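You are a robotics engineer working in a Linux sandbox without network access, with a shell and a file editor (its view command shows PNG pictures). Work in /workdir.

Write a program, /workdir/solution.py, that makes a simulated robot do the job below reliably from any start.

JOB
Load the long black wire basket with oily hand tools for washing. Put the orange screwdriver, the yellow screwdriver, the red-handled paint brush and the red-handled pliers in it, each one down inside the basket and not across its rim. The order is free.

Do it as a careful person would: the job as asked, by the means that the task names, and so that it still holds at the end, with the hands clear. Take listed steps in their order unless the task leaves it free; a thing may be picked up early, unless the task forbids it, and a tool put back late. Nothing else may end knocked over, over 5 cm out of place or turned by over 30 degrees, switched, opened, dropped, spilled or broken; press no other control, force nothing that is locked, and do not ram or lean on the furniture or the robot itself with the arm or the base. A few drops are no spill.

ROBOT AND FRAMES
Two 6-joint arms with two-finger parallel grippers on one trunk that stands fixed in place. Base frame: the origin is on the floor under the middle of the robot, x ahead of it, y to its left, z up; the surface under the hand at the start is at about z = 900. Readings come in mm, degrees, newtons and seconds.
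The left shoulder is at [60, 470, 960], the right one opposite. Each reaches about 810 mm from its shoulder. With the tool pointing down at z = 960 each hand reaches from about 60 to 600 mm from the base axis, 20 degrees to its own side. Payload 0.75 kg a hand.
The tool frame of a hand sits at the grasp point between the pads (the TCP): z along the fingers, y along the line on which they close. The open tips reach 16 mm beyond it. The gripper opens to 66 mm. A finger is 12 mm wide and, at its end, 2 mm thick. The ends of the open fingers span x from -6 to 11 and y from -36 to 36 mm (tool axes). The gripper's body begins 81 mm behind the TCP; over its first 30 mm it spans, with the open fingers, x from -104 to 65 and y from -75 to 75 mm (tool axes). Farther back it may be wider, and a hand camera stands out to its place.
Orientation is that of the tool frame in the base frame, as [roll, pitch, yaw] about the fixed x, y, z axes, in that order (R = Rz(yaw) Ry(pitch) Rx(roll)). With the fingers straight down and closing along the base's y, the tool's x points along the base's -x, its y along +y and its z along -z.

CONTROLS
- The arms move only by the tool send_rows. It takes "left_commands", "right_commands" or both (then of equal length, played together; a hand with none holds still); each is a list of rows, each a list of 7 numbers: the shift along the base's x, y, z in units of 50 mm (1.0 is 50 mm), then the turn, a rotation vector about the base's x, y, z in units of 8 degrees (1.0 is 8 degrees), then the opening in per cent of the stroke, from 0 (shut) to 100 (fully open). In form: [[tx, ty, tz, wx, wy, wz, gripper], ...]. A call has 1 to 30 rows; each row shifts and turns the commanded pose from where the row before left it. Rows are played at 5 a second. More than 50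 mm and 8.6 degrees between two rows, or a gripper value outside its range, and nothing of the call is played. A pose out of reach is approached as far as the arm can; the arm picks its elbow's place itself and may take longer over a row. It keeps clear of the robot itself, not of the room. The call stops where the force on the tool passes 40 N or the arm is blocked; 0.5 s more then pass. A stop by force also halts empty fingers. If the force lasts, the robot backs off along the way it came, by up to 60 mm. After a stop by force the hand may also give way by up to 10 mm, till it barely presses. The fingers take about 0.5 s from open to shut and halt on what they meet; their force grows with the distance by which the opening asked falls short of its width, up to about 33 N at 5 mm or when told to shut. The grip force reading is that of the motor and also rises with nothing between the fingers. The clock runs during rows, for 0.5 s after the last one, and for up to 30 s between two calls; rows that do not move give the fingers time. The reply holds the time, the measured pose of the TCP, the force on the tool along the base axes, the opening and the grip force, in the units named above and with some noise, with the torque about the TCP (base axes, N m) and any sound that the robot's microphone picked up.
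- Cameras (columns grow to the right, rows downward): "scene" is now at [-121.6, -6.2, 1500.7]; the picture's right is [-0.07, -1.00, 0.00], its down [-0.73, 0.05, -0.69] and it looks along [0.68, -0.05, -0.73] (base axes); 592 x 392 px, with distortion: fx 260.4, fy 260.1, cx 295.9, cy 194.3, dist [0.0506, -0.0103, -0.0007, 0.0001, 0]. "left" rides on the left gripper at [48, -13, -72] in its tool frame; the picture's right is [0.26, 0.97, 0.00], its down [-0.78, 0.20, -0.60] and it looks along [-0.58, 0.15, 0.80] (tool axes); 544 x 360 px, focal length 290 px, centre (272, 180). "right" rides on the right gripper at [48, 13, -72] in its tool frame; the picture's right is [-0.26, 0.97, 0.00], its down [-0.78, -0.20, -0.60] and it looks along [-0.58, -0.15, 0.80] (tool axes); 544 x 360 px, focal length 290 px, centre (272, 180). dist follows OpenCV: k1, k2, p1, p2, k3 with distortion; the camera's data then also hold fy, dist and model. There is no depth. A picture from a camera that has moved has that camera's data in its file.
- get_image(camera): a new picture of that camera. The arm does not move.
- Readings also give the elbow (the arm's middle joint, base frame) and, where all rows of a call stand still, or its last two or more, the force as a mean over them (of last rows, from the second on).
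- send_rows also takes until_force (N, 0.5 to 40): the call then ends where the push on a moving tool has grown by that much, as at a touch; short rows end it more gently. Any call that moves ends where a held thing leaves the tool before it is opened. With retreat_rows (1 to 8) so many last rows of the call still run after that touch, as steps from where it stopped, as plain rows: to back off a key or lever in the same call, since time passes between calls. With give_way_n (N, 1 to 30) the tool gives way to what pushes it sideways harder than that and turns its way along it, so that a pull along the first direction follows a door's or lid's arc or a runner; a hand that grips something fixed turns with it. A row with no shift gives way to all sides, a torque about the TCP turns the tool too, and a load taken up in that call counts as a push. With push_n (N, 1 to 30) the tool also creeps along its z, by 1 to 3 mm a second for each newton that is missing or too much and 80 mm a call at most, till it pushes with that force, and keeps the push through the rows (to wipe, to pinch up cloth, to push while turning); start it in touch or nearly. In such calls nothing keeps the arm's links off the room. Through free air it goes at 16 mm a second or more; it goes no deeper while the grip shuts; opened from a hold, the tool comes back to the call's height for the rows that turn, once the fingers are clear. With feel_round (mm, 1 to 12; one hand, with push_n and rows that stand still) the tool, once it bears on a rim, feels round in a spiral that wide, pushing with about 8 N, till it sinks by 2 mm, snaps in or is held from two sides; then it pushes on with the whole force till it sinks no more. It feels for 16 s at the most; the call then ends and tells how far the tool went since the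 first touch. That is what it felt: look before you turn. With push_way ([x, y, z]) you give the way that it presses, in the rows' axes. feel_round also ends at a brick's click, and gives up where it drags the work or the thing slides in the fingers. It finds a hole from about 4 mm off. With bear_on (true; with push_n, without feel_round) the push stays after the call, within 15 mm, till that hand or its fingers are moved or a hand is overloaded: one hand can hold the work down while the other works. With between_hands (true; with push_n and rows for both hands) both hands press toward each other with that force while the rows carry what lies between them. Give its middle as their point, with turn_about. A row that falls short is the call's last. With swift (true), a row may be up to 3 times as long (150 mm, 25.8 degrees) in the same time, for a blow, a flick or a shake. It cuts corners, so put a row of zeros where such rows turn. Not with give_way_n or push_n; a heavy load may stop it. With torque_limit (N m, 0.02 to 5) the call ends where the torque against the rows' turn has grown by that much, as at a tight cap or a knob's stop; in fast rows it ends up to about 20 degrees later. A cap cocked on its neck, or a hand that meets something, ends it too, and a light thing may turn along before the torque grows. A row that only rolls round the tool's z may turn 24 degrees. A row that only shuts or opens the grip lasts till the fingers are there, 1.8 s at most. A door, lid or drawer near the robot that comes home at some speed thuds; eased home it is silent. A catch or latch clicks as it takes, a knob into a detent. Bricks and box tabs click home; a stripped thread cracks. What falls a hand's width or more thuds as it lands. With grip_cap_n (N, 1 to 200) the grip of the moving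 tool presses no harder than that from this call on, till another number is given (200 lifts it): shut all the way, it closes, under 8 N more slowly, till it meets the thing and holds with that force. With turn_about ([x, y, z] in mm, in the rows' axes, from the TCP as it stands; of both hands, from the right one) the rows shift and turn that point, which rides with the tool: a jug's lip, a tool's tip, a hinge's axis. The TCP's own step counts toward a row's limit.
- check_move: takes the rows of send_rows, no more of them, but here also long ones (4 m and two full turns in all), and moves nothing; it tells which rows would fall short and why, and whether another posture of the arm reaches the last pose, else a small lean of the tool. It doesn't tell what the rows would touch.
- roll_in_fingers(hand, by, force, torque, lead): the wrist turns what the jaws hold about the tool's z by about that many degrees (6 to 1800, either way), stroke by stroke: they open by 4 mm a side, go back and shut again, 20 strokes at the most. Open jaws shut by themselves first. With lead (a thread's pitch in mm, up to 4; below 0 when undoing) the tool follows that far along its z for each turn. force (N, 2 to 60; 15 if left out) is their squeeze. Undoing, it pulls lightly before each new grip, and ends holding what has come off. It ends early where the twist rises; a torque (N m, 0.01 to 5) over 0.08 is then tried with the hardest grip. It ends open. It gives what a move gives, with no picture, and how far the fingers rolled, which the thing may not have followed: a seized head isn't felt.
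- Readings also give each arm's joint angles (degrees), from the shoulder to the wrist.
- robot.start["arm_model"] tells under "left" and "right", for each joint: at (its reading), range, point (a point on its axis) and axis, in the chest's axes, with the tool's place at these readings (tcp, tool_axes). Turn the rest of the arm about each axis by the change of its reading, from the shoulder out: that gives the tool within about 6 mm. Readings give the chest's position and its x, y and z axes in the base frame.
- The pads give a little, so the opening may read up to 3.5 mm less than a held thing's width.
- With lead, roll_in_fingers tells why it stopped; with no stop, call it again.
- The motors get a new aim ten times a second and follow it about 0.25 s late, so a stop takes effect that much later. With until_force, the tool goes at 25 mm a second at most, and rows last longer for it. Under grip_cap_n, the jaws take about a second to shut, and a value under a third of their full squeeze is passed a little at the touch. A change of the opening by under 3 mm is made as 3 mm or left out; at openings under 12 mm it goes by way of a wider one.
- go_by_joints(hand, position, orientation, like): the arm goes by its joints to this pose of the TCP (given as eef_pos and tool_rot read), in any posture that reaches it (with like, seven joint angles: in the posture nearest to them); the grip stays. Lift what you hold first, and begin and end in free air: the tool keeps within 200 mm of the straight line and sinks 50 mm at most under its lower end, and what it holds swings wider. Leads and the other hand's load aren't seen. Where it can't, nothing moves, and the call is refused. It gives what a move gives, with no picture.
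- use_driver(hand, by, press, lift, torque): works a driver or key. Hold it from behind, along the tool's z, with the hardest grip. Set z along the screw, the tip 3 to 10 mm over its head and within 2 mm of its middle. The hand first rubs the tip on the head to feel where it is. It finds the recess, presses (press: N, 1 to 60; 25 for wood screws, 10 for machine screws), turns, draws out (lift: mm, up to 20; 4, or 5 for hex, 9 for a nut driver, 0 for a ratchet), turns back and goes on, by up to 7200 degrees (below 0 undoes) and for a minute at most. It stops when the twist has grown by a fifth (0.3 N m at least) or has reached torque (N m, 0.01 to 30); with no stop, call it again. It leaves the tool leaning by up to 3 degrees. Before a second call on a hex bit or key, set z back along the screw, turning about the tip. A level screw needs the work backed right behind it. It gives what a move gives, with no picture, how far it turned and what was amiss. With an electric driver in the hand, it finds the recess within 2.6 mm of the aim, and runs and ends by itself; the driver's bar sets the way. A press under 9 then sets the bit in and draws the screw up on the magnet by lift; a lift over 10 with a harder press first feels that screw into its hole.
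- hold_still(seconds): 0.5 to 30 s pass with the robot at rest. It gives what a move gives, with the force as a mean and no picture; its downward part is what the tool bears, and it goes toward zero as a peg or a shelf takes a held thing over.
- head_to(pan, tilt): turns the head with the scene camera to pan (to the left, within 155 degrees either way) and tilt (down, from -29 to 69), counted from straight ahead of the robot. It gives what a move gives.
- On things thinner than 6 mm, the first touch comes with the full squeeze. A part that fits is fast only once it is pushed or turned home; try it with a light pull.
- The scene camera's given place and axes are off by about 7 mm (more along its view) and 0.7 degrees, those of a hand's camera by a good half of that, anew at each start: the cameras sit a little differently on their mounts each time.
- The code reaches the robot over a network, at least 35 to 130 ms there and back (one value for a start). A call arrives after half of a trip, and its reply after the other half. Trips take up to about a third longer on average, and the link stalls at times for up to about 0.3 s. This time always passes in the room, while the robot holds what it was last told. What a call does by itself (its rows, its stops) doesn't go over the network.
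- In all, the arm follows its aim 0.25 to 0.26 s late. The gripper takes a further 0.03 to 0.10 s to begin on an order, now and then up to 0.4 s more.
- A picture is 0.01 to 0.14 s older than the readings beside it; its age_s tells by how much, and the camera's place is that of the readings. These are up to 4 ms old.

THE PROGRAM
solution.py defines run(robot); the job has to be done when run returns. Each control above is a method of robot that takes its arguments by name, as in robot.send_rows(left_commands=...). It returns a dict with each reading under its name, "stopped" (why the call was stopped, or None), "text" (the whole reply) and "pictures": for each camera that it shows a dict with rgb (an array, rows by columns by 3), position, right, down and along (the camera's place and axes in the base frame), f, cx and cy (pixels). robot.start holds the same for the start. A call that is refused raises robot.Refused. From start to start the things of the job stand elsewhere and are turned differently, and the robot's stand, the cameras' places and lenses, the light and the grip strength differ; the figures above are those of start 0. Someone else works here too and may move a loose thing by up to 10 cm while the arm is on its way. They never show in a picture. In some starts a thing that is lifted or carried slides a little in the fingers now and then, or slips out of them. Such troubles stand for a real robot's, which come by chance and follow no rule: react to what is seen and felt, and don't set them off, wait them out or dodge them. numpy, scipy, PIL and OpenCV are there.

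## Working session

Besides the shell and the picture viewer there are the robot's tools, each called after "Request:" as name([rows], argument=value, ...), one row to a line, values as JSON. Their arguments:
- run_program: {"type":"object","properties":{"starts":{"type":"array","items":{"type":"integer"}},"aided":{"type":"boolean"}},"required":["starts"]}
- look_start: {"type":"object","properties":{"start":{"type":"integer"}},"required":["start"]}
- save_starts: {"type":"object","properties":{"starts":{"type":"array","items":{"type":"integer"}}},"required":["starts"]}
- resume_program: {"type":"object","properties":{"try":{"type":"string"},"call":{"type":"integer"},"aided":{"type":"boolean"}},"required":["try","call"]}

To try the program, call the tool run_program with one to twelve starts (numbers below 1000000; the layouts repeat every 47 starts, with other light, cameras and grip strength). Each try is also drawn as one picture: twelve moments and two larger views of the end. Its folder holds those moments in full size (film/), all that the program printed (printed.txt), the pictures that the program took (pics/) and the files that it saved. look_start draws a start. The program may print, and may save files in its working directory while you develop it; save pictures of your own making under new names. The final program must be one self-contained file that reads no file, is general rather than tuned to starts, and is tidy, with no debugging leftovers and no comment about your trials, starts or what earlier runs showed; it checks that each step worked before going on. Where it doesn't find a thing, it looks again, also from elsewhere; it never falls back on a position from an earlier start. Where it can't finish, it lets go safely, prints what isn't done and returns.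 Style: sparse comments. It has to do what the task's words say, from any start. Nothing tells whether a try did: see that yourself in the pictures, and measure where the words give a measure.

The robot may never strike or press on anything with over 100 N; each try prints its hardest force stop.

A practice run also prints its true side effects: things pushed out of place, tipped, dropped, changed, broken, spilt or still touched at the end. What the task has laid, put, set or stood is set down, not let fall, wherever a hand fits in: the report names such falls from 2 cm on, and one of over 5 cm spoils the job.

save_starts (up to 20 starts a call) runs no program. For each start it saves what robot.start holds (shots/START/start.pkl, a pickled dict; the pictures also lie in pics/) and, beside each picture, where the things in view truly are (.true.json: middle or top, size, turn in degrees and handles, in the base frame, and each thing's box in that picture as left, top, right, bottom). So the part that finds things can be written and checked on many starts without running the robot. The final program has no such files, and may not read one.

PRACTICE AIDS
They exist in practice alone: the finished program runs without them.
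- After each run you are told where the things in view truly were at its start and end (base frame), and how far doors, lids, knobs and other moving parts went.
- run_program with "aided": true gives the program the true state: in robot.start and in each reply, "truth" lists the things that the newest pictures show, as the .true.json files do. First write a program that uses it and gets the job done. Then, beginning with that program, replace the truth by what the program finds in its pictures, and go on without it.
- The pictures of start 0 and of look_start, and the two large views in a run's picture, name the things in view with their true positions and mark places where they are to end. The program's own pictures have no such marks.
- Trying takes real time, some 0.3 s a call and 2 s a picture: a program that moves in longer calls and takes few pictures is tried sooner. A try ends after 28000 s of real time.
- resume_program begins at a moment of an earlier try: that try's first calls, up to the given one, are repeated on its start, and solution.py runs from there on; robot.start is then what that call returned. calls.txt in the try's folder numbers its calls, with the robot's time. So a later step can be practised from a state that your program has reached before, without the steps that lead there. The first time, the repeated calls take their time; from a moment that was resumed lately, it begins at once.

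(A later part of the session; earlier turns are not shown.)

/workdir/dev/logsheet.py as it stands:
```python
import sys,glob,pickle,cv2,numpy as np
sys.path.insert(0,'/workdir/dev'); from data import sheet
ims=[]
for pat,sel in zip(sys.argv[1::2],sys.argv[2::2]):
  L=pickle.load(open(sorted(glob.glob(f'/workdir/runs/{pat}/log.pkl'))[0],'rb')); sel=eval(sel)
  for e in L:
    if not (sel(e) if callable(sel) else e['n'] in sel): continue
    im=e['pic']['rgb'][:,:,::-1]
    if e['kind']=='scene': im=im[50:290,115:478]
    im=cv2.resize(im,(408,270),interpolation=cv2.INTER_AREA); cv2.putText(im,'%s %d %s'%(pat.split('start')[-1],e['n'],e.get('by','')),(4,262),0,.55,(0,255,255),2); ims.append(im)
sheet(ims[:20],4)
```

```bash
cd /workdir; cat > dev/brief.sh <<'E'
#!/bin/bash
grep -v -e ' on_rim -' -e 'fit_to_basket' -e ' check_hold' "$@" | sed -e 's/screwdriver//g; s/  */ /g; s/\.0\b//g; s/\. / /g; s/\.\]/]/g; s/; the commanded pose is now the measured one//; s/ st [0-9]* sc / sc /' | cut -c1-190
E
chmod +x dev/brief.sh; dev/brief.sh runs/020_start59/notes.txt | sed -n '32,200p'
```

```text
128 168s put_in - D(c167 [ 439 40 1180]->[ 438 -33 1056] z[ 5 -6 -7]) T([464, 14, 933] yaw 89 tilt 15 z [898, 968])
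134 185s inspect offset [-3.2 0.6 0 ] contents [2237, 5251, 0, 5325]
134 185s locate - paint brush T([464, 14, 933] yaw 89 tilt 15 z [898, 968])
136 192s locate S([ 337 -470 912] -90 seen 1.00 m 0.80 f 0.71 sc 1.18) yellow T([351, -386, 913] yaw 85 tilt 2 z [898, 929])
136 192s plan_pick H(right yel t-33 l0 +) S([ 337 -470 912] -90 seen 1.00 m 0.80 f 0.71 sc 1.18)
140 200s sight S([ 335 -415 911] 84 seen 1.00 m 0.94 f 0.90 sc 1.79) 
140 200s plan_pick H(right yel t-0 l0 -) S([ 340 -419 913] 84 seen 1.00 m 0.94 f 0.90 sc 1.79)
144 206s sight S([ 345 -410 914] 85 seen 1.00 m 0.96 f 0.87 sc 1.86) 
149 211s sight S([ 344 -418 915] 84 seen 0.61 m 1.00 f 0.59 sc 1.42) 
151 212s sight - 
 PRINT yellow : it is no longer under the hand
154 221s locate S([ 297 -351 912] 98 seen 1.00 m 0.88 f 0.82 sc 1.46) yellow T([303, -316, 913] yaw 95 tilt 2 z [898, 929])
154 221s plan_pick H(right yel t22 l0 -) S([ 297 -351 912] 98 seen 1.00 m 0.88 f 0.82 sc 1.46)
158 231s sight S([ 310 -338 916] 95 seen 1.00 m 0.85 f 0.71 sc 1.51) 
162 236s sight S([ 308 -347 918] 94 seen 0.63 m 0.93 f 0.63 sc 1.42) 
164 237s sight S([ 308 -350 917] 94 seen 0.63 m 0.94 f 0.66 sc 1.47) 
167 239s sight S([ 308 -351 915] 93 seen 0.67 m 0.94 f 0.71 sc 1.54) 
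 STOP call 177 stopped in row 1 (right hand): the force on the tool passed its limit at 42 N (the readings are from after the stop)
 PRINT yellow : stopped in row 1 (right hand): the force on the tool passed its limit at 42 N (the readings are from after the stop)
180 257s locate S([ 297 -351 912] 98 seen 1.00 m 0.88 f 0.82 sc 1.44) yellow T([303, -316, 913] yaw 95 tilt 2 z [898, 929])
180 257s plan_pick H(right yel t-0 l0 +) S([ 297 -351 912] 98 seen 1.00 m 0.88 f 0.82 sc 1.44)
184 266s sight S([ 297 -344 912] 95 seen 1.00 m 0.95 f 0.89 sc 1.87) 
190 271s sight S([ 301 -347 913] 94 seen 1.00 m 0.96 f 0.91 sc 1.87) 
193 274s sight S([ 303 -350 912] 93 seen 1.00 m 0.99 f 0.88 sc 1.78) 
195 275s sight S([ 305 -351 911] 93 seen 1.00 m 0.98 f 0.86 sc 1.75) 
203 282s touch_down - p[ 305 -353 917] op 41.6 F[-1 -3 10] exp 916
204 282s sight S([ 305 -352 911] 93 seen 0.97 m 0.97 f 0.86 sc 1.76) 
207 287s grasp S([ 305 -351 911] 93 seen 1.00 m 0.98 f 0.86 sc 1.75) p[ 304 -353 1076] op 16 F[ 0 -0 -10]
208 287s find_in_hand S([ 305 -352 1072] 92 seen 0.36 m 0.89 f 0.00 sc 0.35) op 16 p[ 304 -352 1077] T([305, -316, 1073] yaw 93 tilt 2 z [1058, 1088])
212 295s find_in_hand S([ 459 -74 1164] -88 seen 0.36 m 0.88 f 0.00 sc 0.34) op 16 p[ 459 -76 1167] T([459, -100, 1138] yaw -92 tilt 36 z [1068, 1207])
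215 297s find_in_hand S([ 456 -76 1172] -88 seen 0.37 m 0.82 f 0.00 sc 0.31) op 16 p[ 456 -79 1176] T([457, -102, 1145] yaw -91 tilt 36 z [1076, 1215])
221 301s find_in_hand S([ 455 -64 1118] -89 seen 0.41 m 0.74 f 0.00 sc 0.26) op 16 p[ 456 -77 1110] T([456, -101, 1080] yaw -90 tilt 35 z [1011, 1148])
226 312s find_in_hand S([ 456 -126 1124] 84 seen 0.34 m 1.00 f 0.00 sc 0.39) op 15.8 p[ 456 -128 1126] T([460, -89, 1136] yaw 85 tilt 29 z [1075, 1197])
230 321s find_in_hand S([ 451 -61 1171] -92 seen 0.44 m 0.84 f 0.00 sc 0.33) op 15.8 p[ 454 -75 1160] T([455, -95, 1127] yaw -89 tilt 43 z [1048, 1205])
234 330s find_in_hand S([ 454 -129 1120] 82 seen 0.43 m 0.94 f 0.00 sc 0.41) op 15.8 p[ 455 -113 1128] T([460, -74, 1138] yaw 84 tilt 28 z [1082, 1194])
240 334s find_in_hand S([ 453 -125 1121] 82 seen 0.44 m 0.92 f 0.00 sc 0.40) op 15.8 p[ 453 -110 1130] T([458, -70, 1140] yaw 85 tilt 29 z [1082, 1198])
244 337s find_in_hand S([ 454 -125 1077] 83 seen 0.44 m 0.94 f 0.00 sc 0.42) op 15.8 p[ 454 -110 1086] T([458, -71, 1097] yaw 86 tilt 30 z [1038, 1156])
254 348s put_in - D(c169 [ 453 -110 1129]->[ 453 -110 1026] z[ 3 3 -9]) T([427, -93, 911] yaw 80 tilt 178 z [896, 927])
260 364s inspect offset [-3.6 0.4 0 ] contents [2499, 5475, 1501, 5538]
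260 364s locate - yellow T([427, -93, 911] yaw 80 tilt 178 z [896, 927])
262 371s locate S([ 704 -361 907] 180 seen 1.00 m 0.87 f 0.68 sc 1.47) pliers T([762, -379, 906] yaw 73 tilt 0 z [899, 914])
262 371s plan_pick H(right pli t44 l4 +) S([ 704 -361 907] 180 seen 1.00 m 0.87 f 0.68 sc 1.47)
266 380s sight S([ 708 -367 901] 179 seen 1.00 m 0.92 f 0.58 sc 1.22) 
272 386s sight S([ 717 -373 903] 178 seen 0.97 m 0.96 f 0.53 sc 1.22) 
277 391s sight S([ 720 -374 906] 179 seen 0.77 m 0.97 f 0.51 sc 1.13) 
282 394s sight S([ 721 -373 907] 179 seen 0.87 m 0.77 f 0.51 sc 1.00) 
 PRINT pliers: the bench was not felt
302 419s locate S([ 705 -361 907] 180 seen 1.00 m 0.86 f 0.66 sc 1.44) pliers T([762, -379, 906] yaw 73 tilt 0 z [899, 914])
302 419s plan_pick H(right pli t44 l0 +) S([ 705 -361 907] 180 seen 1.00 m 0.86 f 0.66 sc 1.44)
306 426s sight S([ 717 -364 909] -179 seen 1.00 m 0.91 f 0.81 sc 1.57) 
312 432s sight S([ 719 -370 909] -179 seen 1.00 m 0.94 f 0.75 sc 1.42) 
317 437s sight S([ 718 -373 908] -179 seen 1.00 m 0.94 f 0.71 sc 1.46) 
322 440s sight S([ 719 -374 910] -179 seen 1.00 m 0.96 f 0.72 sc 1.51) 
331 448s touch_down - p[ 774 -346 921] op 33.9 F[-6 -1 2] exp 921
332 448s sight S([ 724 -372 910] 180 seen 0.93 m 0.64 f 0.72 sc 1.09) 
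335 453s grasp S([ 719 -374 910] -179 seen 1.00 m 0.96 f 0.72 sc 1.51) p[ 630 -414 1082] op 11.8 F[22 -0 2]
336 453s find_in_hand S([ 575 -440 1063] 177 seen 0.57 m 0.26 f 0.00 sc -0.04) op 11.8 p[ 630 -415 1081] T([615, -439, 1036] yaw 62 tilt 47 z [973, 1098])
336 453s plan_relay S([ 619 -374 907] 91 seen 0.00 m 0.00 f 0.00 sc 0.00) 
352 479s touch_down - p[ 650 -431 915] op 11.8 F[16 7 6] exp 918
 PRINT pliers: it is not in the fingers as it was taken
360 500s inspect offset [-3.6 0.2 0 ] contents [2645, 5409, 1620, 5470]
360 500s locate S([ 623 -361 907] 83 seen 1.00 m 0.62 f 0.13 sc 0.53) pliers T([615, -409, 906] yaw -23 tilt 0 z [899, 914])
360 500s plan_pick H(right pli t22 l0 -) S([ 623 -361 907] 83 seen 1.00 m 0.62 f 0.13 sc 0.53)
364 507s sight S([ 638 -350 911] 83 seen 1.00 m 0.94 f 0.75 sc 1.58) 
370 513s sight S([ 638 -359 910] 81 seen 0.74 m 1.00 f 0.69 sc 1.40) 
375 518s sight S([ 641 -359 907] 81 seen 0.64 m 0.97 f 0.62 sc 1.28) 
380 522s sight S([ 643 -357 905] 81 seen 0.54 m 0.99 f 0.50 sc 1.15) 
391 531s touch_down - p[ 606 -411 925] op 33.6 F[-14 -2 2] exp 917
392 531s sight S([ 647 -358 907] 81 seen 0.48 m 0.96 f 0.29 sc 0.89) 
395 536s grasp S([ 643 -357 905] 81 seen 0.54 m 0.99 f 0.50 sc 1.15) p[ 572 -462 1083] op 11.8 F[ -2 2 -12]
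396 536s find_in_hand S([ 608 -416 1077] 80 seen 0.35 m 0.49 f 0.00 sc 0.10) op 11.8 p[ 572 -463 1084] T([586, -461, 1062] yaw -21 tilt 25 z [1016, 1107])
 STOP call 397 stopped in row 11 (right hand): the held thing left the tool
 PRINT pliers: stopped in row 11 (right hand): the held thing left the tool
404 556s inspect offset [-3.6 0.2 0 ] contents [2626, 5455, 1536, 5523]
404 556s locate S([ 549 -305 907] 114 seen 1.00 m 0.77 f 0.56 sc 1.15) pliers T([566, -355, 906] yaw 6 tilt 0 z [899, 914])
404 556s plan_pick H(right pli t-22 l0 +) S([ 549 -305 907] 114 seen 1.00 m 0.77 f 0.56 sc 1.15)
409 567s sight S([ 555 -300 908] 115 seen 0.93 m 0.94 f 0.75 sc 1.44) 
415 573s sight S([ 560 -302 908] 113 seen 0.79 m 0.95 f 0.69 sc 1.32) 
420 577s sight S([ 560 -304 909] 113 seen 0.60 m 0.98 f 0.65 sc 1.23) 
425 580s sight S([ 560 -307 907] 114 seen 0.41 m 1.00 f 0.49 sc 0.99) 
435 589s touch_down - p[ 546 -380 921] op 35.2 F[ 6 -1 6] exp 917
436 589s sight S([ 560 -308 907] 114 seen 0.37 m 1.00 f 0.45 sc 0.92) 
439 594s grasp S([ 560 -307 907] 114 seen 0.41 m 1.00 f 0.49 sc 0.99) p[ 558 -442 1078] op 11.8 F[-29 3 -14]
440 594s find_in_hand S([ 560 -373 1069] 114 seen 0.50 m 0.97 f 0.00 sc 0.44) op 11.8 p[ 559 -442 1078] T([570, -416, 1059] yaw 8 tilt 18 z [1038, 1080])
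444 596s find_in_hand S([ 545 -369 1079] 118 seen 0.57 m 0.95 f 0.00 sc 0.42) op 11.8 p[ 550 -438 1095] T([559, -411, 1074] yaw 13 tilt 25 z [1051, 1096])
448 602s find_in_hand S([ 400 -254 1100] -173 seen 0.62 m 0.97 f 0.00 sc 0.50) op 11.8 p[ 432 -276 1160] T([434, -259, 1133] yaw 66 tilt 46 z [1049, 1217])
454 610s find_in_hand S([ 427 -223 1084] -174 seen 0.63 m 0.97 f 0.00 sc 0.49) op 11.8 p[ 457 -246 1149] T([458, -228, 1122] yaw 64 tilt 46 z [1038, 1206])
460 617s find_in_hand S([ 416 -229 1033] -167 seen 0.59 m 0.27 f 0.00 sc -0.02) op 11.8 p[ 455 -249 1090] T([457, -233, 1061] yaw 62 tilt 49 z [979, 1143])
 STOP call 461 stopped in row 6 (right hand): the held thing left the tool
 PRINT pliers: stopped in row 6 (right hand): the held thing left the tool
470 644s inspect offset [-4 0.3 0 ] contents [2570, 5492, 1512, 5555]
470 644s locate S([ 378 -281 907] 179 seen 0.76 m 0.85 f 0.53 sc 1.25) pliers T([428, -297, 906] yaw 70 tilt 0 z [899, 914])
470 644s plan_pick H(right pli t-22 l0 +) S([ 378 -281 907] 179 seen 0.76 m 0.85 f 0.53 sc 1.25)
474 652s sight S([ 378 -276 907] 179 seen 0.90 m 0.95 f 0.70 sc 1.48) 
479 657s sight S([ 380 -278 909] 178 seen 0.86 m 0.98 f 0.77 sc 1.46) 
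483 660s sight S([ 382 -279 910] 177 seen 0.76 m 1.00 f 0.76 sc 1.42) 
488 664s sight S([ 382 -280 908] 178 seen 0.69 m 1.00 f 0.69 sc 1.32) 
496 671s touch_down - p[ 443 -317 920] op 33.4 F[17 2 12] exp 918
497 671s sight S([ 383 -282 908] 178 seen 0.60 m 0.98 f 0.57 sc 1.12) 
500 676s grasp S([ 382 -280 908] 178 seen 0.69 m 1.00 f 0.69 sc 1.32) p[ 500 -347 1076] op 11.8 F[-28 -4 -15]
501 676s find_in_hand S([ 441 -314 1066] 179 seen 0.37 m 0.97 f 0.00 sc 0.40) op 11.8 p[ 501 -347 1077] T([487, -323, 1062] yaw 70 tilt 5 z [1050, 1074])
504 682s find_in_hand S([ 441 -123 1107] -94 seen 0.37 m 0.97 f 0.00 sc 0.40) op 11.8 p[ 450 -94 1169] T([449, -87, 1147] yaw 121 tilt 66 z [1048, 1245])
510 686s find_in_hand S([ 443 -127 1123] -94 seen 0.37 m 0.97 f 0.00 sc 0.40) op 11.8 p[ 451 -99 1186] T([450, -92, 1165] yaw 118 tilt 68 z [1064, 1265])
515 690s find_in_hand S([ 438 -123 1069] -97 seen 0.35 m 1.00 f 0.00 sc 0.41) op 11.8 p[ 450 -98 1129] T([449, -89, 1107] yaw 119 tilt 68 z [1007, 1208])
525 702s put_in - D(c140 [ 450 -98 1183]->[ 450 -98 1053] z[ 7 1 -7]) T([441, -85, 939] yaw 157 tilt 38 z [898, 981])
531 719s inspect offset [-4.1 0.3 0 ] contents [2397, 8102, 1384, 8200]
531 719s locate - pliers T([441, -85, 939] yaw 157 tilt 38 z [898, 981])
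534 722s inspect offset [-4.7 0.7 0 ] contents [2535, 8154, 1227, 8249]
 PRINT All four tools are in the basket.
```

View /workdir/runs/020_start59/film.png

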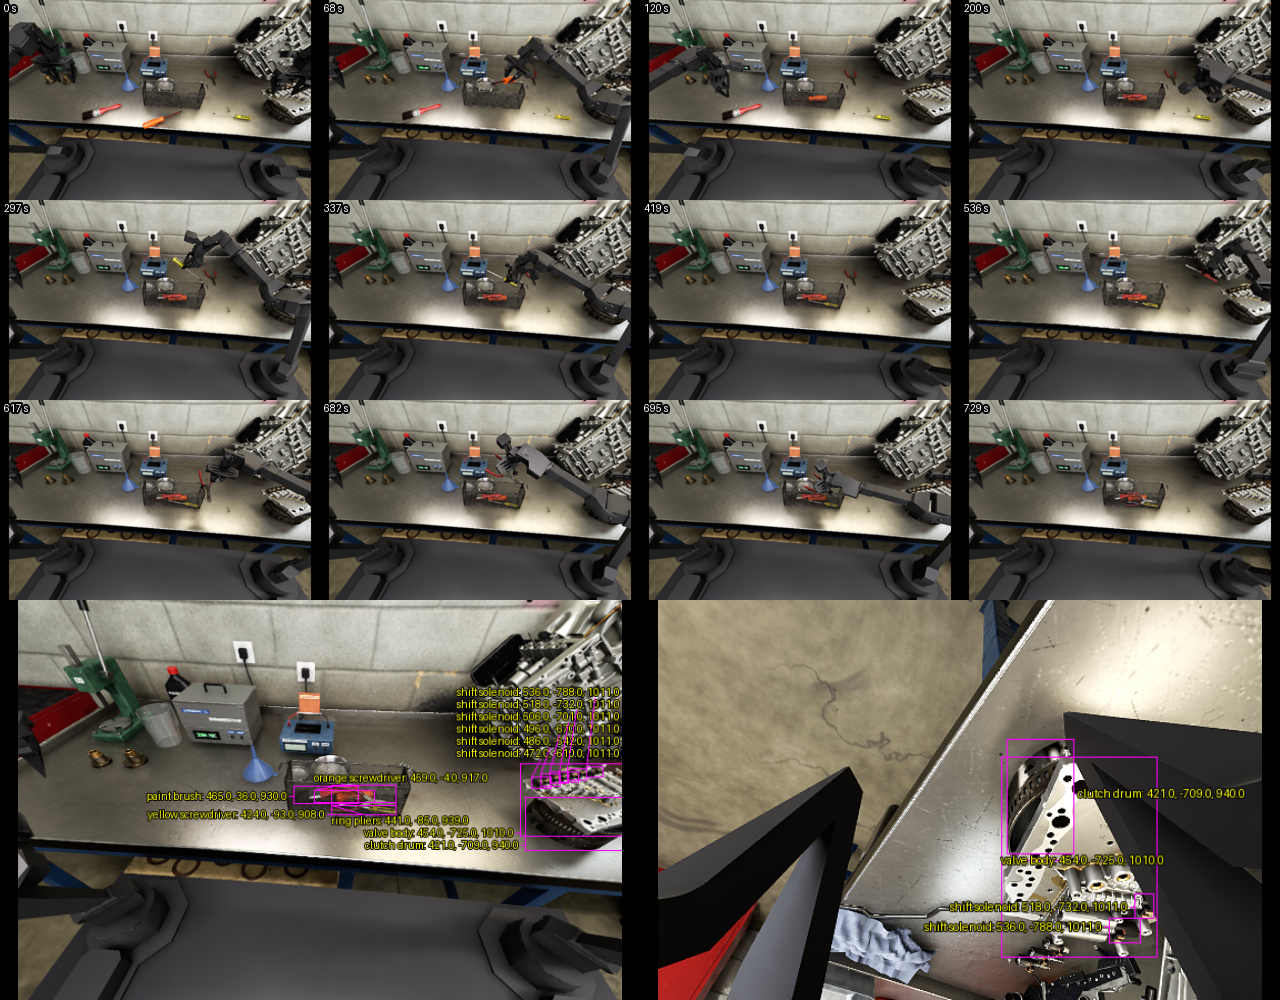

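```bash
cd /workdir && cat dev/e_pliers.py; for s in 72 75 53; do echo == $s; dev/brief.sh runs/020_start$s/notes.txt | grep -v -e ' sight ' -e ' inspect' -e ' locate' | sed -e 's/find_in_hand/fih/; s/ f 0.00 sc [-0-9.]*//' | awk '/ fih /{k++; if(k>1&&!/ m 0.[0-5]/) {keep=$0; next}} !/ fih /{if(keep)print keep; keep=""; k=0} {print}'; done
```

```text
def pinch(R,h):
    s=abs(R[2,0]); return R@np.array([2.5,0,16.5-(h-6*s)/abs(R[2,2])])
def report(A,tag):
    t=TRUTH['ring pliers']; H=TRUTH.get('pliers handle',{})
    pv=(np.array(H.get('pivot',[0,0,0]))-A.p)@A.R
    print(' ',tag,'z%.0f op %.1f'%(A.p[2],A.opening),'tilt',t['tilt'],'low',t['foot_top_z'][0],'hinge',H.get('now'),'pivot',pv.round(),'axis',(np.array(H.get('axis',[0,0,0]))@A.R).round(1))
TRIALS=[(38,0,0,200),(14,0,0,200),(14,0,35,200),(14,0,-35,200),(60,33,0,200)]
def run(robot):
    A=Arm(robot,'right'); C=HandCamera(A)
    for a,b,tilt,force in TRIALS:
      try:
        print('trial',a,b,tilt,force)
        g,yaw=pliers_truth(); yaw+=180
        def orient(yaw): return rot_z(yaw+180+(28*np.sign(b) if b else 0))@rot_y(-tilt)@DOWN
        R=orient(yaw); A.grip=100.
        def aim(point,yaw): R=orient(yaw); return point+rot_z(yaw)@np.array([-a,-b,0])-pinch(R,6),R
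        p,R=aim(g*[1,1,0]+[0,0,906],yaw)
        if not reachable('right',p+[0,0,60],R): print('unreachable',inverse('right',p,R).round()); continue
        A.swing(p+[0,0,70],R)
        for up in (30,):
            f=find_tool(C.look(),PLIERS,g[:2]-130,g[:2]+130); p,R=aim(f.point,f.yaw); A.move(p+[0,0,up],R,within=1.5)
        f=find_tool(C.look(),PLIERS,g[:2]-130,g[:2]+130); p,R=aim(f.point,f.yaw)
        A.set_opening(66 if a>30 and not b else 34 if b else 50)
        A.move(p+[0,0,12],R,within=1); z0=p[2]; A.touch_down(p+[0,0,12],R,p[2]-25)
        f=find_tool(C.look(),PLIERS,g[:2]-130,g[:2]+130); p2,_=aim(f.point,f.yaw)
        print('  touch z %.1f expected %.1f'%(A.p[2],z0),'left',((p2-A.p)@rot_z(f.yaw)).round(1),A.force); report(A,'before')
        A.set_opening(0,force); A.set_opening(0,force); C.look(False); report(A,'shut')
        p=A.p.copy(); back=(shoulder('right')-p)*[1,1,0]; back/=length(back)
        A.move(p+[0,0,40],step=10); report(A,'40')
        top=p+[0,0,165]
        while not reachable('right',top,R,585): top=top+back*10
        A.move(top,step=15); C.look(False); report(A,'top')
        A.move(top+back*80,step=30); A.move(top,step=30); A.set_opening(0,force); report(A,'shaken'); shot(A,'scene','scene')
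        A.move(p+[0,0,6],step=10); report(A,'down')
        A.set_opening(60); A.move(p+[0,0,80]); C.look()
      except Trouble as e:
        print('  trouble',e); A.set_opening(60); A.move(A.p*[1,1,0]+[0,0,1010]); C.look()
    dump()
== 72
 3 BASKET B([454 39] 3.5 0.71) [453, 33, 905]
 8 21s plan_pick H(left ora t-0 l30 -) S([371 -21 917] -91 seen 1.00 m 0.54 f 0.51 sc 0.91)
 36 52s touch_down - p[358 -11 931] op 55.1 F[-2 -1 8] exp 935
 42 56s touch_down - p[360 -12 928] op 42.9 F[-2 3 3] exp 928
 45 61s grasp S([361 -10 923] -94 seen 0.57 m 0.82 f 0.46 sc 1.11) p[ 268 -6 1081] op 25.5 F[ 1 -0 -10]
 46 61s fih S([ 273 -10 1074] -94 seen 0.36 m 0.90) op 25.5 p[ 268 -6 1082] T([265, -41, 1076] yaw -96 tilt 27 z [1038, 1113])
 62 79s fih S([ 502 50 1115] 100 seen 0.38 m 0.72) op 25.5 p[ 501 54 1127] T([494, 73, 1104] yaw 104 tilt 34 z [1017, 1190])
 72 92s put_in - D(c165 [ 462 86 1185]->[ 467 4 1047] z[ 4 -6 -7]) T([494, 49, 1057] yaw 99 tilt 3 z [1033, 1081])
 78 108s on_rim S([ 505 20 1055] 101 seen 1.00 m 0.78 f 0.58 sc 1.22) 
 78 108s plan_pick H(left ora t-33 l-15 -) S([ 505 20 1055] 101 seen 1.00 m 0.78 f 0.58 sc 1.22)
102 137s grasp S([ 501 16 1054] 95 seen 0.62 m 0.98 f 0.56 sc 1.31) p[ 448 123 1210] op 25.1 F[ 1 -2 -10]
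103 137s fih S([ 451 117 1201] 94 seen 0.35 m 0.82) op 25.1 p[ 449 122 1210] T([444, 148, 1205] yaw 98 tilt 12 z [1182, 1227])
116 147s fih S([ 459 93 1080] 88 seen 0.34 m 0.89) op 25.1 p[ 457 98 1088] T([456, 124, 1091] yaw 93 tilt 32 z [1027, 1155])
123 157s put_in - D(c185 [ 460 149 1124]->[ 466 38 1030] z[ 4 -2 -9]) T([456, 78, 920] yaw 86 tilt 90 z [904, 935])
131 178s plan_pick H(left pai t-33 l0 +) S([332 298 909] -89 seen 1.00 m 0.91 f 0.85 sc 1.59)
152 201s touch_down - p[327 302 914] op 42.9 F[0 1 7] exp 918
 STOP call 156 stopped in row 5 (left hand): the held thing left the tool
 PRINT paint brush: stopped in row 5 (left hand): the held thing left the tool
164 222s plan_pick H(left pai t-0 l0 -) S([340 301 909] -90 seen 1.00 m 0.90 f 0.86 sc 1.60)
194 250s touch_down - p[336 302 916] op 43.7 F[ 2 1 13] exp 917
198 255s grasp S([336 304 910] -94 seen 0.74 m 0.98 f 0.77 sc 1.45) p[ 335 302 1074] op 22.4 F[ 2 0 -8]
199 255s fih S([ 336 301 1065] -93 seen 0.33 m 0.99) op 22.4 p[ 336 302 1074] T([335, 264, 1067] yaw -89 tilt 1 z [1058, 1076])
213 272s fih S([ 493 67 1112] 101 seen 0.33 m 0.95) op 21.7 p[ 492 74 1117] T([485, 91, 1090] yaw 105 tilt 42 z [1009, 1170])
221 282s put_in - D(c153 [ 459 74 1175]->[ 459 74 1046] z[ 4 -6 -7]) T([464, 98, 932] yaw 107 tilt 13 z [898, 966])
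229 305s plan_pick H(right yel t-11 l0 +) S([ 426 -340 912] 160 seen 1.00 m 0.91 f 0.86 sc 1.69)
250 327s touch_down - p[ 416 -335 918] op 40.3 F[11 0 11] exp 917
 STOP call 254 stopped in row 11 (right hand): the held thing left the tool
 PRINT yellow : stopped in row 11 (right hand): the held thing left the tool
262 348s plan_pick H(right yel t-33 l0 +) S([ 357 -226 912] 115 seen 1.00 m 0.73 f 0.83 sc 1.28)
284 377s touch_down - p[ 351 -228 919] op 39.1 F[ 2 -4 13] exp 914
288 382s grasp S([ 347 -220 910] 110 seen 1.00 m 1.00 f 0.80 sc 1.73) p[ 386 -327 1081] op 17.1 F[-9 1 -8]
289 382s fih S([ 382 -322 1076] 111 seen 0.49 m 0.94) op 17.1 p[ 385 -328 1082] T([372, -283, 1073] yaw 108 tilt 90 z [1062, 1084])
312 399s fih S([ 469 -41 1070] 92 seen 0.64 m 0.90) op 17.1 p[ 466 -30 1090] T([472, 18, 1090] yaw 85 tilt 71 z [1058, 1121])
319 409s put_in - D(c187 [ 486 -77 1121]->[ 480 26 1035] z[ 3 6 -7]) T([446, 70, 945] yaw 93 tilt 90 z [935, 956])
327 431s plan_pick H(right pli t-33 l0 -) S([ 606 -509 907] 47 seen 1.00 m 0.77 f 0.37 sc 1.00)
358 460s touch_down - p[ 568 -563 911] op 34.2 F[5 3 8] exp 915
 STOP call 362 stopped in row 7 (right hand): the held thing left the tool
 PRINT pliers: stopped in row 7 (right hand): the held thing left the tool
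370 484s plan_pick H(right pli t-0 l4 +) S([ 620 -491 907] 42 seen 1.00 m 0.81 f 0.43 sc 1.09)
398 519s touch_down - p[ 532 -501 917] op 35 F[10 1 12] exp 918
403 522s touch_down - p[ 533 -501 917] op 22.4 F[-5 1 6] exp 916
406 527s grasp S([ 597 -484 907] 44 seen 0.69 m 0.92 f 0.57 sc 1.13) p[ 535 -490 1072] op 12.2 F[-22 0 -12]
407 527s fih S([ 596 -473 1067] 44 seen 0.36 m 0.93) op 12.2 p[ 534 -490 1072] T([558, -497, 1061] yaw -65 tilt 0 z [1053, 1070])
423 546s fih S([ 476 -57 1074] -92 seen 0.45 m 0.95) op 12.2 p[ 482 -22 1129] T([483, -17, 1103] yaw 122 tilt 68 z [1009, 1197])
431 557s put_in - D(c202 [ 483 -21 1166]->[ 483 -21 1077] z[ 8 4 -5]) T([487, -31, 920] yaw 179 tilt 39 z [898, 942])
 PRINT All four tools are in the basket.
== 75
 3 BASKET B([ 470 -174] -2.9 0.72) None
 8 20s plan_pick H(right ora t-11 l0 +) S([303 -36 917] -83 seen 1.00 m 0.65 f 0.50 sc 1.00)
 33 49s touch_down - p[307 -30 912] op 48.6 F[-3 -2 6] exp 913
 38 56s grasp S([307 -35 913] -80 seen 1.00 m 0.91 f 0.82 sc 1.49) p[ 279 -48 1071] op 27.2 F[ -0 -1 -10]
 39 56s fih S([ 279 -49 1071] -80 seen 0.58 m 0.85) op 27.2 p[ 279 -49 1071] T([288, -91, 1077] yaw -81 tilt 3 z [1052, 1101])
 52 71s fih S([ 460 -291 1079] 89 seen 0.61 m 0.77) op 27.2 p[ 461 -291 1079] T([461, -258, 1069] yaw 89 tilt 16 z [1016, 1122])
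 60 83s put_in - D(c145 [ 455 -353 1129]->[ 463 -209 1008] z[ -0 -2 -10]) T([472, -172, 924] yaw 86 tilt 3 z [900, 948])
 67 101s plan_pick H(left pai t-33 l0 +) S([377 212 909] 54 seen 1.00 m 0.92 f 0.78 sc 1.53)
 91 129s touch_down - p[380 191 917] op 43.7 F[-4 5 6] exp 920
 95 134s grasp S([385 197 913] 50 seen 0.81 m 0.99 f 0.88 sc 1.54) p[ 312 111 1073] op 22 F[ -8 22 -10]
 96 134s fih S([ 317 116 1065] 50 seen 0.36 m 0.99) op 22 p[ 312 110 1073] T([340, 151, 1065] yaw 53 tilt 1 z [1055, 1074])
112 153s fih S([ 468 -70 1103] -93 seen 0.40 m 1.00) op 22 p[ 461 -65 1109] T([471, -101, 1089] yaw -92 tilt 62 z [1030, 1148])
122 164s put_in - D(c229 [ 466 -28 1147]->[ 464 -80 1061] z[ 7 -4 -6]) T([487, -108, 926] yaw -96 tilt 10 z [900, 953])
130 189s plan_pick H(right yel t-33 l15 +) S([ 360 -280 912] 68 seen 1.00 m 0.75 f 0.56 sc 1.07)
134 196s plan_pick H(right yel t-33 l0 -) S([ 342 -327 912] -110 seen 1.00 m 0.84 f 0.73 sc 1.54)
155 214s touch_down - p[ 346 -341 914] op 39.7 F[-4 -4 12] exp 917
159 219s grasp S([ 344 -337 912] -110 seen 0.71 m 1.00 f 0.71 sc 1.62) p[ 307 -442 1070] op 19.4 F[ 1 1 -9]
160 219s fih S([ 309 -439 1064] -106 seen 0.51 m 0.94) op 19.4 p[ 308 -441 1070] T([299, -475, 1068] yaw -105 tilt 3 z [1051, 1086])
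173 234s fih S([ 459 -255 1073] 93 seen 0.44 m 0.91) op 19.4 p[ 460 -256 1078] T([457, -230, 1100] yaw 94 tilt 42 z [1021, 1180])
182 246s put_in - D(c140 [ 459 -287 1127]->[ 462 -216 1007] z[ 0 1 -10]) T([453, -169, 961] yaw 97 tilt 7 z [936, 985])
189 265s plan_pick H(right pli t22 l0 -) S([ 638 -554 907] -65 seen 0.80 m 0.80 f 0.42 sc 1.05)
210 287s touch_down - p[ 588 -526 920] op 33.6 F[-10 1 5] exp 917
214 292s grasp S([ 644 -563 905] -61 seen 0.51 m 1.00 f 0.52 sc 1.15) p[ 537 -488 1068] op 11.6 F[-0 -1 -9]
215 292s fih S([ 590 -527 1051] -63 seen 0.35 m 1.00) op 11.6 p[ 537 -487 1068] T([576, -483, 1054] yaw -176 tilt 1 z [1045, 1063])
228 307s fih S([ 469 -147 1062] 83 seen 0.35 m 1.00) op 11.6 p[ 468 -171 1125] T([461, -191, 1085] yaw 21 tilt 68 z [1027, 1143])
236 318s put_in - D(c144 [ 470 -168 1183]->[ 470 -168 1053] z[ 7 -2 -7]) T([490, -148, 920] yaw -178 tilt 143 z [898, 941])
 PRINT All four tools are in the basket.
== 53
 3 BASKET B([494 -82] 2.2 0.42) None
 8 22s plan_pick H(right ora t11 l0 +) S([315 -55 917] 103 seen 1.00 m 0.46 f 0.52 sc 0.83)
 40 57s touch_down - p[324 -69 918] op 48.5 F[ 5 12 12] exp 918
 45 63s grasp S([322 -65 917] 98 seen 0.92 m 0.89 f 0.78 sc 1.40) p[ 305 -64 1081] op 24.8 F[ 0 1 -8]
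 46 63s fih S([ 304 -62 1079] 98 seen 0.56 m 0.84) op 24.8 p[ 304 -65 1082] T([300, -30, 1076] yaw 99 tilt 3 z [1053, 1099])
 61 75s fih S([ 500 -154 1099] 90 seen 0.57 m 0.92) op 24.8 p[ 499 -158 1099] T([501, -127, 1119] yaw 91 tilt 45 z [1016, 1222])
 69 87s put_in - D(c175 [ 495 -184 1140]->[ 493 -115 1026] z[ 2 5 -9]) T([523, -43, 920] yaw 83 tilt 90 z [904, 935])
 76 108s plan_pick H(left pai t-33 l0 -) S([475 261 909] 97 seen 1.00 m 0.66 f 0.64 sc 1.05)
 98 131s touch_down - p[484 269 914] op 42.2 F[-0 2 8] exp 914
102 136s grasp S([483 261 907] 98 seen 0.76 m 1.00 f 0.73 sc 1.47) p[ 470 371 1066] op 22.1 F[ 1 -1 -8]
103 136s fih S([ 471 369 1054] 98 seen 0.37 m 1.00) op 22.1 p[ 471 372 1067] T([467, 398, 1060] yaw 97 tilt 1 z [1051, 1070])
118 149s fih S([ 505 -61 1090] 92 seen 0.37 m 0.96) op 22.1 p[ 502 -54 1099] T([505, -26, 1077] yaw 93 tilt 23 z [1031, 1124])
128 160s put_in - D(c222 [ 483 -34 1133]->[ 485 -82 1053] z[ 3 -8 -6]) T([473, -52, 912] yaw 88 tilt 1 z [904, 921])
136 185s plan_pick H(right yel t-33 l15 +) S([ 405 -271 912] 97 seen 1.00 m 0.81 f 0.75 sc 1.45)
160 207s touch_down - p[ 415 -297 921] op 43.6 F[-9 -4 6] exp 921
165 211s touch_down - p[ 416 -296 919] op 31.7 F[-6 -7 9] exp 918
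168 216s grasp S([ 416 -289 912] 92 seen 1.00 m 0.99 f 0.93 sc 1.82) p[ 375 -405 1082] op 16.8 F[ 1 1 -8]
169 216s fih S([ 377 -398 1071] 89 seen 0.51 m 1.00) op 16.8 p[ 374 -406 1082] T([376, -358, 1075] yaw 91 tilt 12 z [1060, 1090])
184 227s fih S([ 502 -205 1074] 88 seen 0.49 m 1.00) op 16.8 p[ 499 -208 1087] T([503, -170, 1060] yaw 89 tilt 28 z [1003, 1117])
194 240s put_in - D(c134 [ 503 -275 1133]->[ 497 -129 1011] z[ 2 2 -9]) T([512, -155, 945] yaw 84 tilt 18 z [902, 988])
201 260s plan_pick H(right pli t11 l0 -) S([ 595 -404 907] 104 seen 1.00 m 0.75 f 0.55 sc 1.16)
231 290s touch_down - p[ 593 -474 921] op 33.3 F[-1 -1 8] exp 914
235 295s grasp S([ 606 -412 903] 103 seen 0.47 m 1.00 f 0.44 sc 0.97) p[ 574 -502 1074] op 11.6 F[ -1 1 -10]
236 295s fih S([ 588 -442 1060] 103 seen 0.31 m 1.00) op 11.6 p[ 573 -502 1075] T([588, -494, 1060] yaw -3 tilt 1 z [1052, 1067])
251 312s fih S([ 497 -165 1071] -87 seen 0.32 m 1.00) op 11.6 p[ 494 -143 1133] T([503, -136, 1112] yaw 121 tilt 70 z [1009, 1215])
259 322s put_in - D(c196 [ 494 -146 1178]->[ 494 -146 1079] z[ 8 3 -5]) T([515, -125, 945] yaw 172 tilt 13 z [929, 962])
 PRINT All four tools are in the basket.
```

```bash
cd /workdir && grep -h fit_to_basket runs/020_start*/notes.txt | sed 's/  */ /g' | cut -c1-150 | awk '{print}' | head -90; python3 dev/logsheet.py 020_start72 'range(46,80)'
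```

```text
 6 15s fit_to_basket [10.1 -8.4 -6.7 1. 0.4 3.3] [193.5 181.8 126.7 169.4 105.7 43.5 0. 33.1] 
 49 66s fit_to_basket [ -4.2 3.9 -10.9 -1.7 1.7 3.1] [77.6 19.1 0. 0. 8.9 0. 0. 0. ] 
 55 70s fit_to_basket [ -5.4 3.6 -10.6 -1.6 1. 3.3] [138.5 0. 14.1 0. 13. 0. 0. 0. ] 
 61 75s fit_to_basket [-6.9 2.1 -9. -1.6 0.9 3.4] [141. 51.9 45.7 0. 102. 0. 0. 0. ] 
 74 101s fit_to_basket [-1.3 -1.4 -7.5 1.1 -0.1 3.4] [179.9 203.9 92.5 172.8 47.7 43.1 0. 33.9] 
106 141s fit_to_basket [-14.7 -0.8 -3. -0.3 -4.7 1. ] [77.9 0. 80.6 0. 0. 0. 0. 0. ] 
112 144s fit_to_basket [-17.3 -0.9 -2.7 -0.3 -3.9 1. ] [150.3 0. 7.7 0. 0. 0. 0. 0. ] 
118 149s fit_to_basket [-14.1 1.1 -3.9 2.2 -3.4 0.8] [164.6 0. 8.3 0. 0. 0. 16.8 0. ] 
134 178s fit_to_basket [ 1.4 -0.4 -3.7 0.8 1. 3.5] [167.2 192. 87.8 172.2 103.5 48.7 0. 33.2] 
172 218s fit_to_basket [-0.8 -0.8 -6.9 2.6 1.5 2.7] [82.2 47.4 69.1 0. 68.1 0. 45. 0. ] 
178 222s fit_to_basket [-0.6 -2.2 -6.9 3.1 1.2 3.2] [86. 41.2 69.9 0. 72. 0. 52.6 0. ] 
184 227s fit_to_basket [-3.4 -2.3 -6.7 2.3 1.5 2.5] [147.8 86.7 139. 0. 0. 0. 0. 0. ] 
199 254s fit_to_basket [-1.4 0. -7.3 1.1 -0.1 3.4] [176.5 204.6 95.9 157. 77.2 49. 0. 32.4] 
240 303s fit_to_basket [-2.4 1.5 -5.1 -1.4 1.1 2.5] [125.7 163.9 100. 0. 0. 0. 35.7 0. ] 
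245 307s fit_to_basket [-3.3 -2.1 0.1 -0.1 2.1 2.4] [ 88.5 151.2 0. 0. 0. 0. 35.1 30.5] 
251 312s fit_to_basket [-3.3 -2. 0.9 -0.2 2.7 2.1] [ 61.1 179.6 0. 0. 0. 0. 33.4 10.6] 
265 341s fit_to_basket [ 0.7 0.3 -3.8 0.7 0.8 3.4] [155.6 199.3 84.6 124.3 86.7 48.4 0. 35.9] 
268 344s fit_to_basket [ 1.4 -0.2 -3.6 0.8 1. 3.4] [152.6 194.9 83.5 125.3 89.3 50.1 0. 33.6] 
 6 14s fit_to_basket [-1.9 0.6 -3.4 -1.9 -0.6 -1.1] [206.8 208.7 135.1 169. 121.8 55. 0. 42.7] 
 48 71s fit_to_basket [-3.3 0. -4.6 -0.1 -0.7 -0.4] [ 0. 99.7 0. 67.9 0. 0. 0. 0. ] 
 52 74s fit_to_basket [-3.4 0. -4.6 -0.1 -0.5 -1.1] [ 0. 87.7 0. 55.1 0. 0. 0. 0. ] 
 58 78s fit_to_basket [-4.2 1.8 -7. -2.1 -0.2 -2.1] [57.6 92.8 0. 73.2 96.8 0. 0. 0. ] 
 72 104s fit_to_basket [-1.6 -0.4 -4.2 -1.9 -1. -1.1] [215.5 206.3 132.1 164.4 119.3 54.6 0. 44.5] 
109 149s fit_to_basket [-3.1 7. -2.7 -0.5 -0.8 -3.3] [47. 14.7 0. 0. 67.2 0. 18. 0. ] 
112 150s fit_to_basket [-4.6 8.6 -1.9 -0.4 -1.4 -3.6] [44.2 60.7 0. 0. 80.2 0. 0. 0. ] 
118 155s fit_to_basket [-3.3 7.6 -2.5 -0.6 -1.2 -3.5] [69. 0. 0. 8.7 50.2 0. 45.2 0. ] 
134 185s fit_to_basket [-1.7 0.6 -5.3 -1.8 -1.5 -1.1] [230.7 214.9 165.7 145.2 125.4 56.5 0. 47.1] 
212 295s fit_to_basket [-2.7 3.7 -8.4 -1.1 -1.7 -1.5] [ 67.2 118.8 0. 17.7 0. 75.4 0. 29.1] 
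215 297s fit_to_basket [-2.1 3.6 -8.8 -1.2 -1.6 -1.6] [69.8 40.2 0. 12. 0. 75.1 0. 23.7] 
234 330s fit_to_basket [-1.5 -0.3 -3.5 -0.8 -1.1 -1.6] [203.6 0. 165.8 0. 30.7 0. 0. 0. ] 
240 334s fit_to_basket [-0.9 -0. -3.6 -0.9 -1.2 -1.4] [199.6 0. 161.1 0. 34.2 0. 0. 0. ] 
244 337s fit_to_basket [-3.2 -0.1 -4.7 -1.2 -1.3 -1. ] [212.4 61.9 164.4 0. 69.1 0. 0. 0. ] 
260 364s fit_to_basket [-1.2 -0.5 -3.5 -1.7 -1.4 -1. ] [230.9 216.2 163.7 133.1 113.9 56.2 0. 42. ] 
360 500s fit_to_basket [ 0.1 -0.8 -1.4 -1.9 -0.8 -0.9] [162. 205.3 117.2 125.4 111.8 53.9 0. 32.7] 
404 556s fit_to_basket [-0. -0.1 -3.3 -1.9 -1. -0.8] [231.1 218.7 147.6 120.7 124.5 57.1 0. 36.7] 
448 602s fit_to_basket [ 0. 0. -4. 0. 0. 0.] [0. 0. 0. 0. 0. 0. 0. 0.] 
454 610s fit_to_basket [ 0. 0. -4. 0. 0. 0.] [0. 0. 0. 0. 0. 0. 0. 0.] 
470 644s fit_to_basket [-1.1 0.3 -5.1 -1.6 -1.8 -1.2] [218.9 216.5 121. 129.9 114.8 57.1 36.9 39.8] 
504 682s fit_to_basket [ 0. 0. -4. 0. 0. 0.] [0. 0. 0. 0. 0. 0. 0. 0.] 
510 686s fit_to_basket [ 0. 0. -4. 0. 0. 0.] [0. 0. 0. 0. 0. 0. 0. 0.] 
515 690s fit_to_basket [ 0. 0. -4. 0. 0. 0.] [0. 0. 0. 0. 0. 0. 0. 0.] 
531 719s fit_to_basket [-0.3 0.1 -3.5 -1.8 -1.4 -1.1] [224.1 218.1 158.9 127.4 108.2 57.6 0. 22.7] 
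534 722s fit_to_basket [-1.8 1.1 -5.6 -1.6 -2.3 -1. ] [204.8 213.7 164.4 113.6 114. 59. 0. 27. ] 
 6 13s fit_to_basket [-8.7 7.3 -1.3 -2.3 0. 4.9] [191.1 153.8 115.4 102.7 52.1 109.3 47.6 0. ] 
 50 70s fit_to_basket [-19. -2. -3.2 -1.5 -7.7 3.6] [209.4 0. 146. 0. 0. 17.6 0. 22.1] 
 56 74s fit_to_basket [-34.5 -5.5 -0.6 -0.3 -12.9 3.3] [185.9 51.9 130.1 0. 0. 21. 0. 18.4] 
 62 79s fit_to_basket [-37.2 -7.8 0.3 -0.9 -9.2 5.3] [43.6 0. 96.1 95.7 0. 0. 0. 9.9] 
 78 108s fit_to_basket [-0.7 0.8 0. -2.2 -0.5 4.6] [115.5 128.3 107.4 90.7 52.1 105. 51.7 0. ] 
106 140s fit_to_basket [ 5.3 0.4 -4.9 0.1 1.4 4.2] [195. 0. 167.3 0. 0. 0. 0. 0. ] 
110 142s fit_to_basket [ 6.5 0.5 -5.1 0.1 1.8 4. ] [180.2 0. 129.8 0. 0. 0. 0. 0. ] 
116 147s fit_to_basket [ 6.4 -1.2 -5.9 -0.9 1.8 4.5] [197.3 0. 131.2 0. 0. 40.4 0. 0. ] 
129 172s fit_to_basket [-6.9 2.1 5.4 -1.6 -1.5 5.1] [132.1 170.6 93.6 91. 49.9 107.2 49.2 0. ] 
164 222s fit_to_basket [ 3. -0. -1.1 -2.2 0.1 4.8] [126.9 181. 91.7 89.1 53.1 97. 50.7 0. ] 
203 264s fit_to_basket [-16.7 -2.9 -3.7 -1.2 -7.7 3.5] [172.2 0. 133.2 0. 0. 0. 0. 8.3] 
207 267s fit_to_basket [-31.2 -1. 0.7 -3. -12.7 4. ] [201.5 0. 133.7 0. 0. 16.4 15.2 0. ] 
213 272s fit_to_basket [-25.5 -0.5 0.2 -2.8 -15. 5. ] [166.4 0. 0. 0. 0. 0. 0. 0. ] 
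227 298s fit_to_basket [-10.4 -5.1 3.4 -1.5 -0.2 6.7] [160.3 172.2 115. 84. 52.1 81.6 48.2 0. ] 
262 348s fit_to_basket [-6.2 0.6 1.3 -2. -0.9 6.1] [168. 156.7 120.5 92.6 50.6 75.6 51.1 0. ] 
292 385s fit_to_basket [ 0. 0. -4. 0. 0. 0.] [0. 0. 0. 0. 0. 0. 0. 0.] 
302 393s fit_to_basket [17.7 0.4 -8.6 -2. 0.3 1.6] [206.5 0. 146.6 0. 19.2 0. 0. 0. ] 
308 396s fit_to_basket [17.4 0.8 -8.7 -2.4 0.3 1.7] [183.5 0. 108. 0. 25.3 0. 6.1 0. ] 
312 399s fit_to_basket [15.7 0.6 -7.7 -2.3 0.6 1.7] [192.4 108.7 101.4 0. 0. 0. 24.7 0. ] 
325 424s fit_to_basket [-3.8 -4.1 0.8 -1.9 -0.5 6.4] [164.2 156.6 123.5 65.8 53.1 77.6 47.9 0. ] 
370 484s fit_to_basket [-6.2 -1.6 5. -1.4 -1. 6.7] [130.3 157.1 108.4 79. 51.2 80.7 49. 0. ] 
411 537s fit_to_basket [ 0. 0. -4. 0. 0. 0.] [0. 0. 0. 0. 0. 0. 0. 0.] 
417 541s fit_to_basket [ 0. 0. -4. 0. 0. 0.] [0. 0. 0. 0. 0. 0. 0. 0.] 
423 546s fit_to_basket [ 0. 0. -4. 0. 0. 0.] [0. 0. 0. 0. 0. 0. 0. 0.] 
437 575s fit_to_basket [-4.7 -1.3 4.8 -1.4 -1. 7. ] [150.9 166.8 129.1 67.2 57.2 77.7 42.4 0. ] 
440 578s fit_to_basket [-5.6 3.8 6.6 -1.5 -2. 6.6] [ 98. 163.7 85.2 70.9 58.2 89.5 46.2 0. ] 
 6 13s fit_to_basket [ 5.2 -5.9 -3.3 1.4 0.9 -1.1] [198. 185.5 135.4 178.3 80.5 54.3 74.6 42.2] 
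 43 65s fit_to_basket [-1.5 2.1 -4. 0.4 0.6 -2.1] [44.6 0. 0. 0. 59.4 0. 0. 0. ] 
 46 66s fit_to_basket [-1.2 2.9 -4.1 0.1 0.8 -2.6] [47.1 0. 0. 0. 52.7 0. 0. 0. ] 
 52 71s fit_to_basket [-1.4 1.4 -2.4 0.1 -0.3 -2. ] [132.6 112.1 0. 22. 0. 0. 18.7 0. ] 
 65 95s fit_to_basket [ 0. -0.6 -4.1 1.5 0.9 -1.2] [193.5 170.6 129.7 176.9 74.1 48.2 79.9 42.7] 
100 144s fit_to_basket [ 2.6 12.9 -0.3 -1.1 2.5 1. ] [ 29.9 0. 0. 69.3 0. 38.3 0. 101.2] 
106 148s fit_to_basket [ 2.7 13. -0.3 -1.2 2.6 1.3] [ 0. 0. 0. 72.7 0. 53.3 0. 96.1] 
112 153s fit_to_basket [ 3.3 13.1 -0.3 -1.1 2.6 1.2] [63. 0. 0. 77.2 0. 0. 0. 90.5] 
128 183s fit_to_basket [ 0.4 -0.2 -4.8 1.6 0.9 -1.1] [197.3 177.5 129.2 120.8 88.9 55.7 0. 28.3] 
164 228s fit_to_basket [ 0.9 -0.1 -3.6 0.6 1.8 -1. ] [120.1 166.5 77.5 0. 0. 0. 0. 0. ] 
170 232s fit_to_basket [ 1.7 -0.1 -4.1 0.7 2.1 -1.2] [121.5 133.8 59.7 0. 0. 0. 0. 0. ] 
173 234s fit_to_basket [ 1.6 -0.1 -2.7 0.6 2.3 -1.5] [124.1 216.8 80.6 0. 0. 0. 0. 0. ] 
187 259s fit_to_basket [ 0.7 0. -5. 1.6 1.1 -1.1] [179.9 172.5 114.8 123.9 79.3 55.6 0. 28.3] 
219 301s fit_to_basket [ 5.3 2.2 -3.9 2.1 1.7 -1.8] [ 92.5 137. 50.6 110.8 0. 12.6 0. 37.5] 
223 303s fit_to_basket [ 4.1 3. -0.6 1.7 2. -1.5] [ 90.3 143.5 0. 0. 0. 0. 0. 45.8] 
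228 307s fit_to_basket [ 5.6 2.8 -2.8 2. 1.9 -2. ] [ 60.3 149.8 0. 114.1 0. 0. 0. 46.7] 
242 334s fit_to_basket [-1.9 -0.2 -3.7 1.3 0.5 -1. ] [163.1 180.6 111.7 161.3 83.7 58.1 79.4 28.3] 
245 337s fit_to_basket [ 0. 0. -3.7 1.5 0.9 -1.2] [166. 172.3 107.1 156.3 77.9 56. 77.8 27.1] 
```

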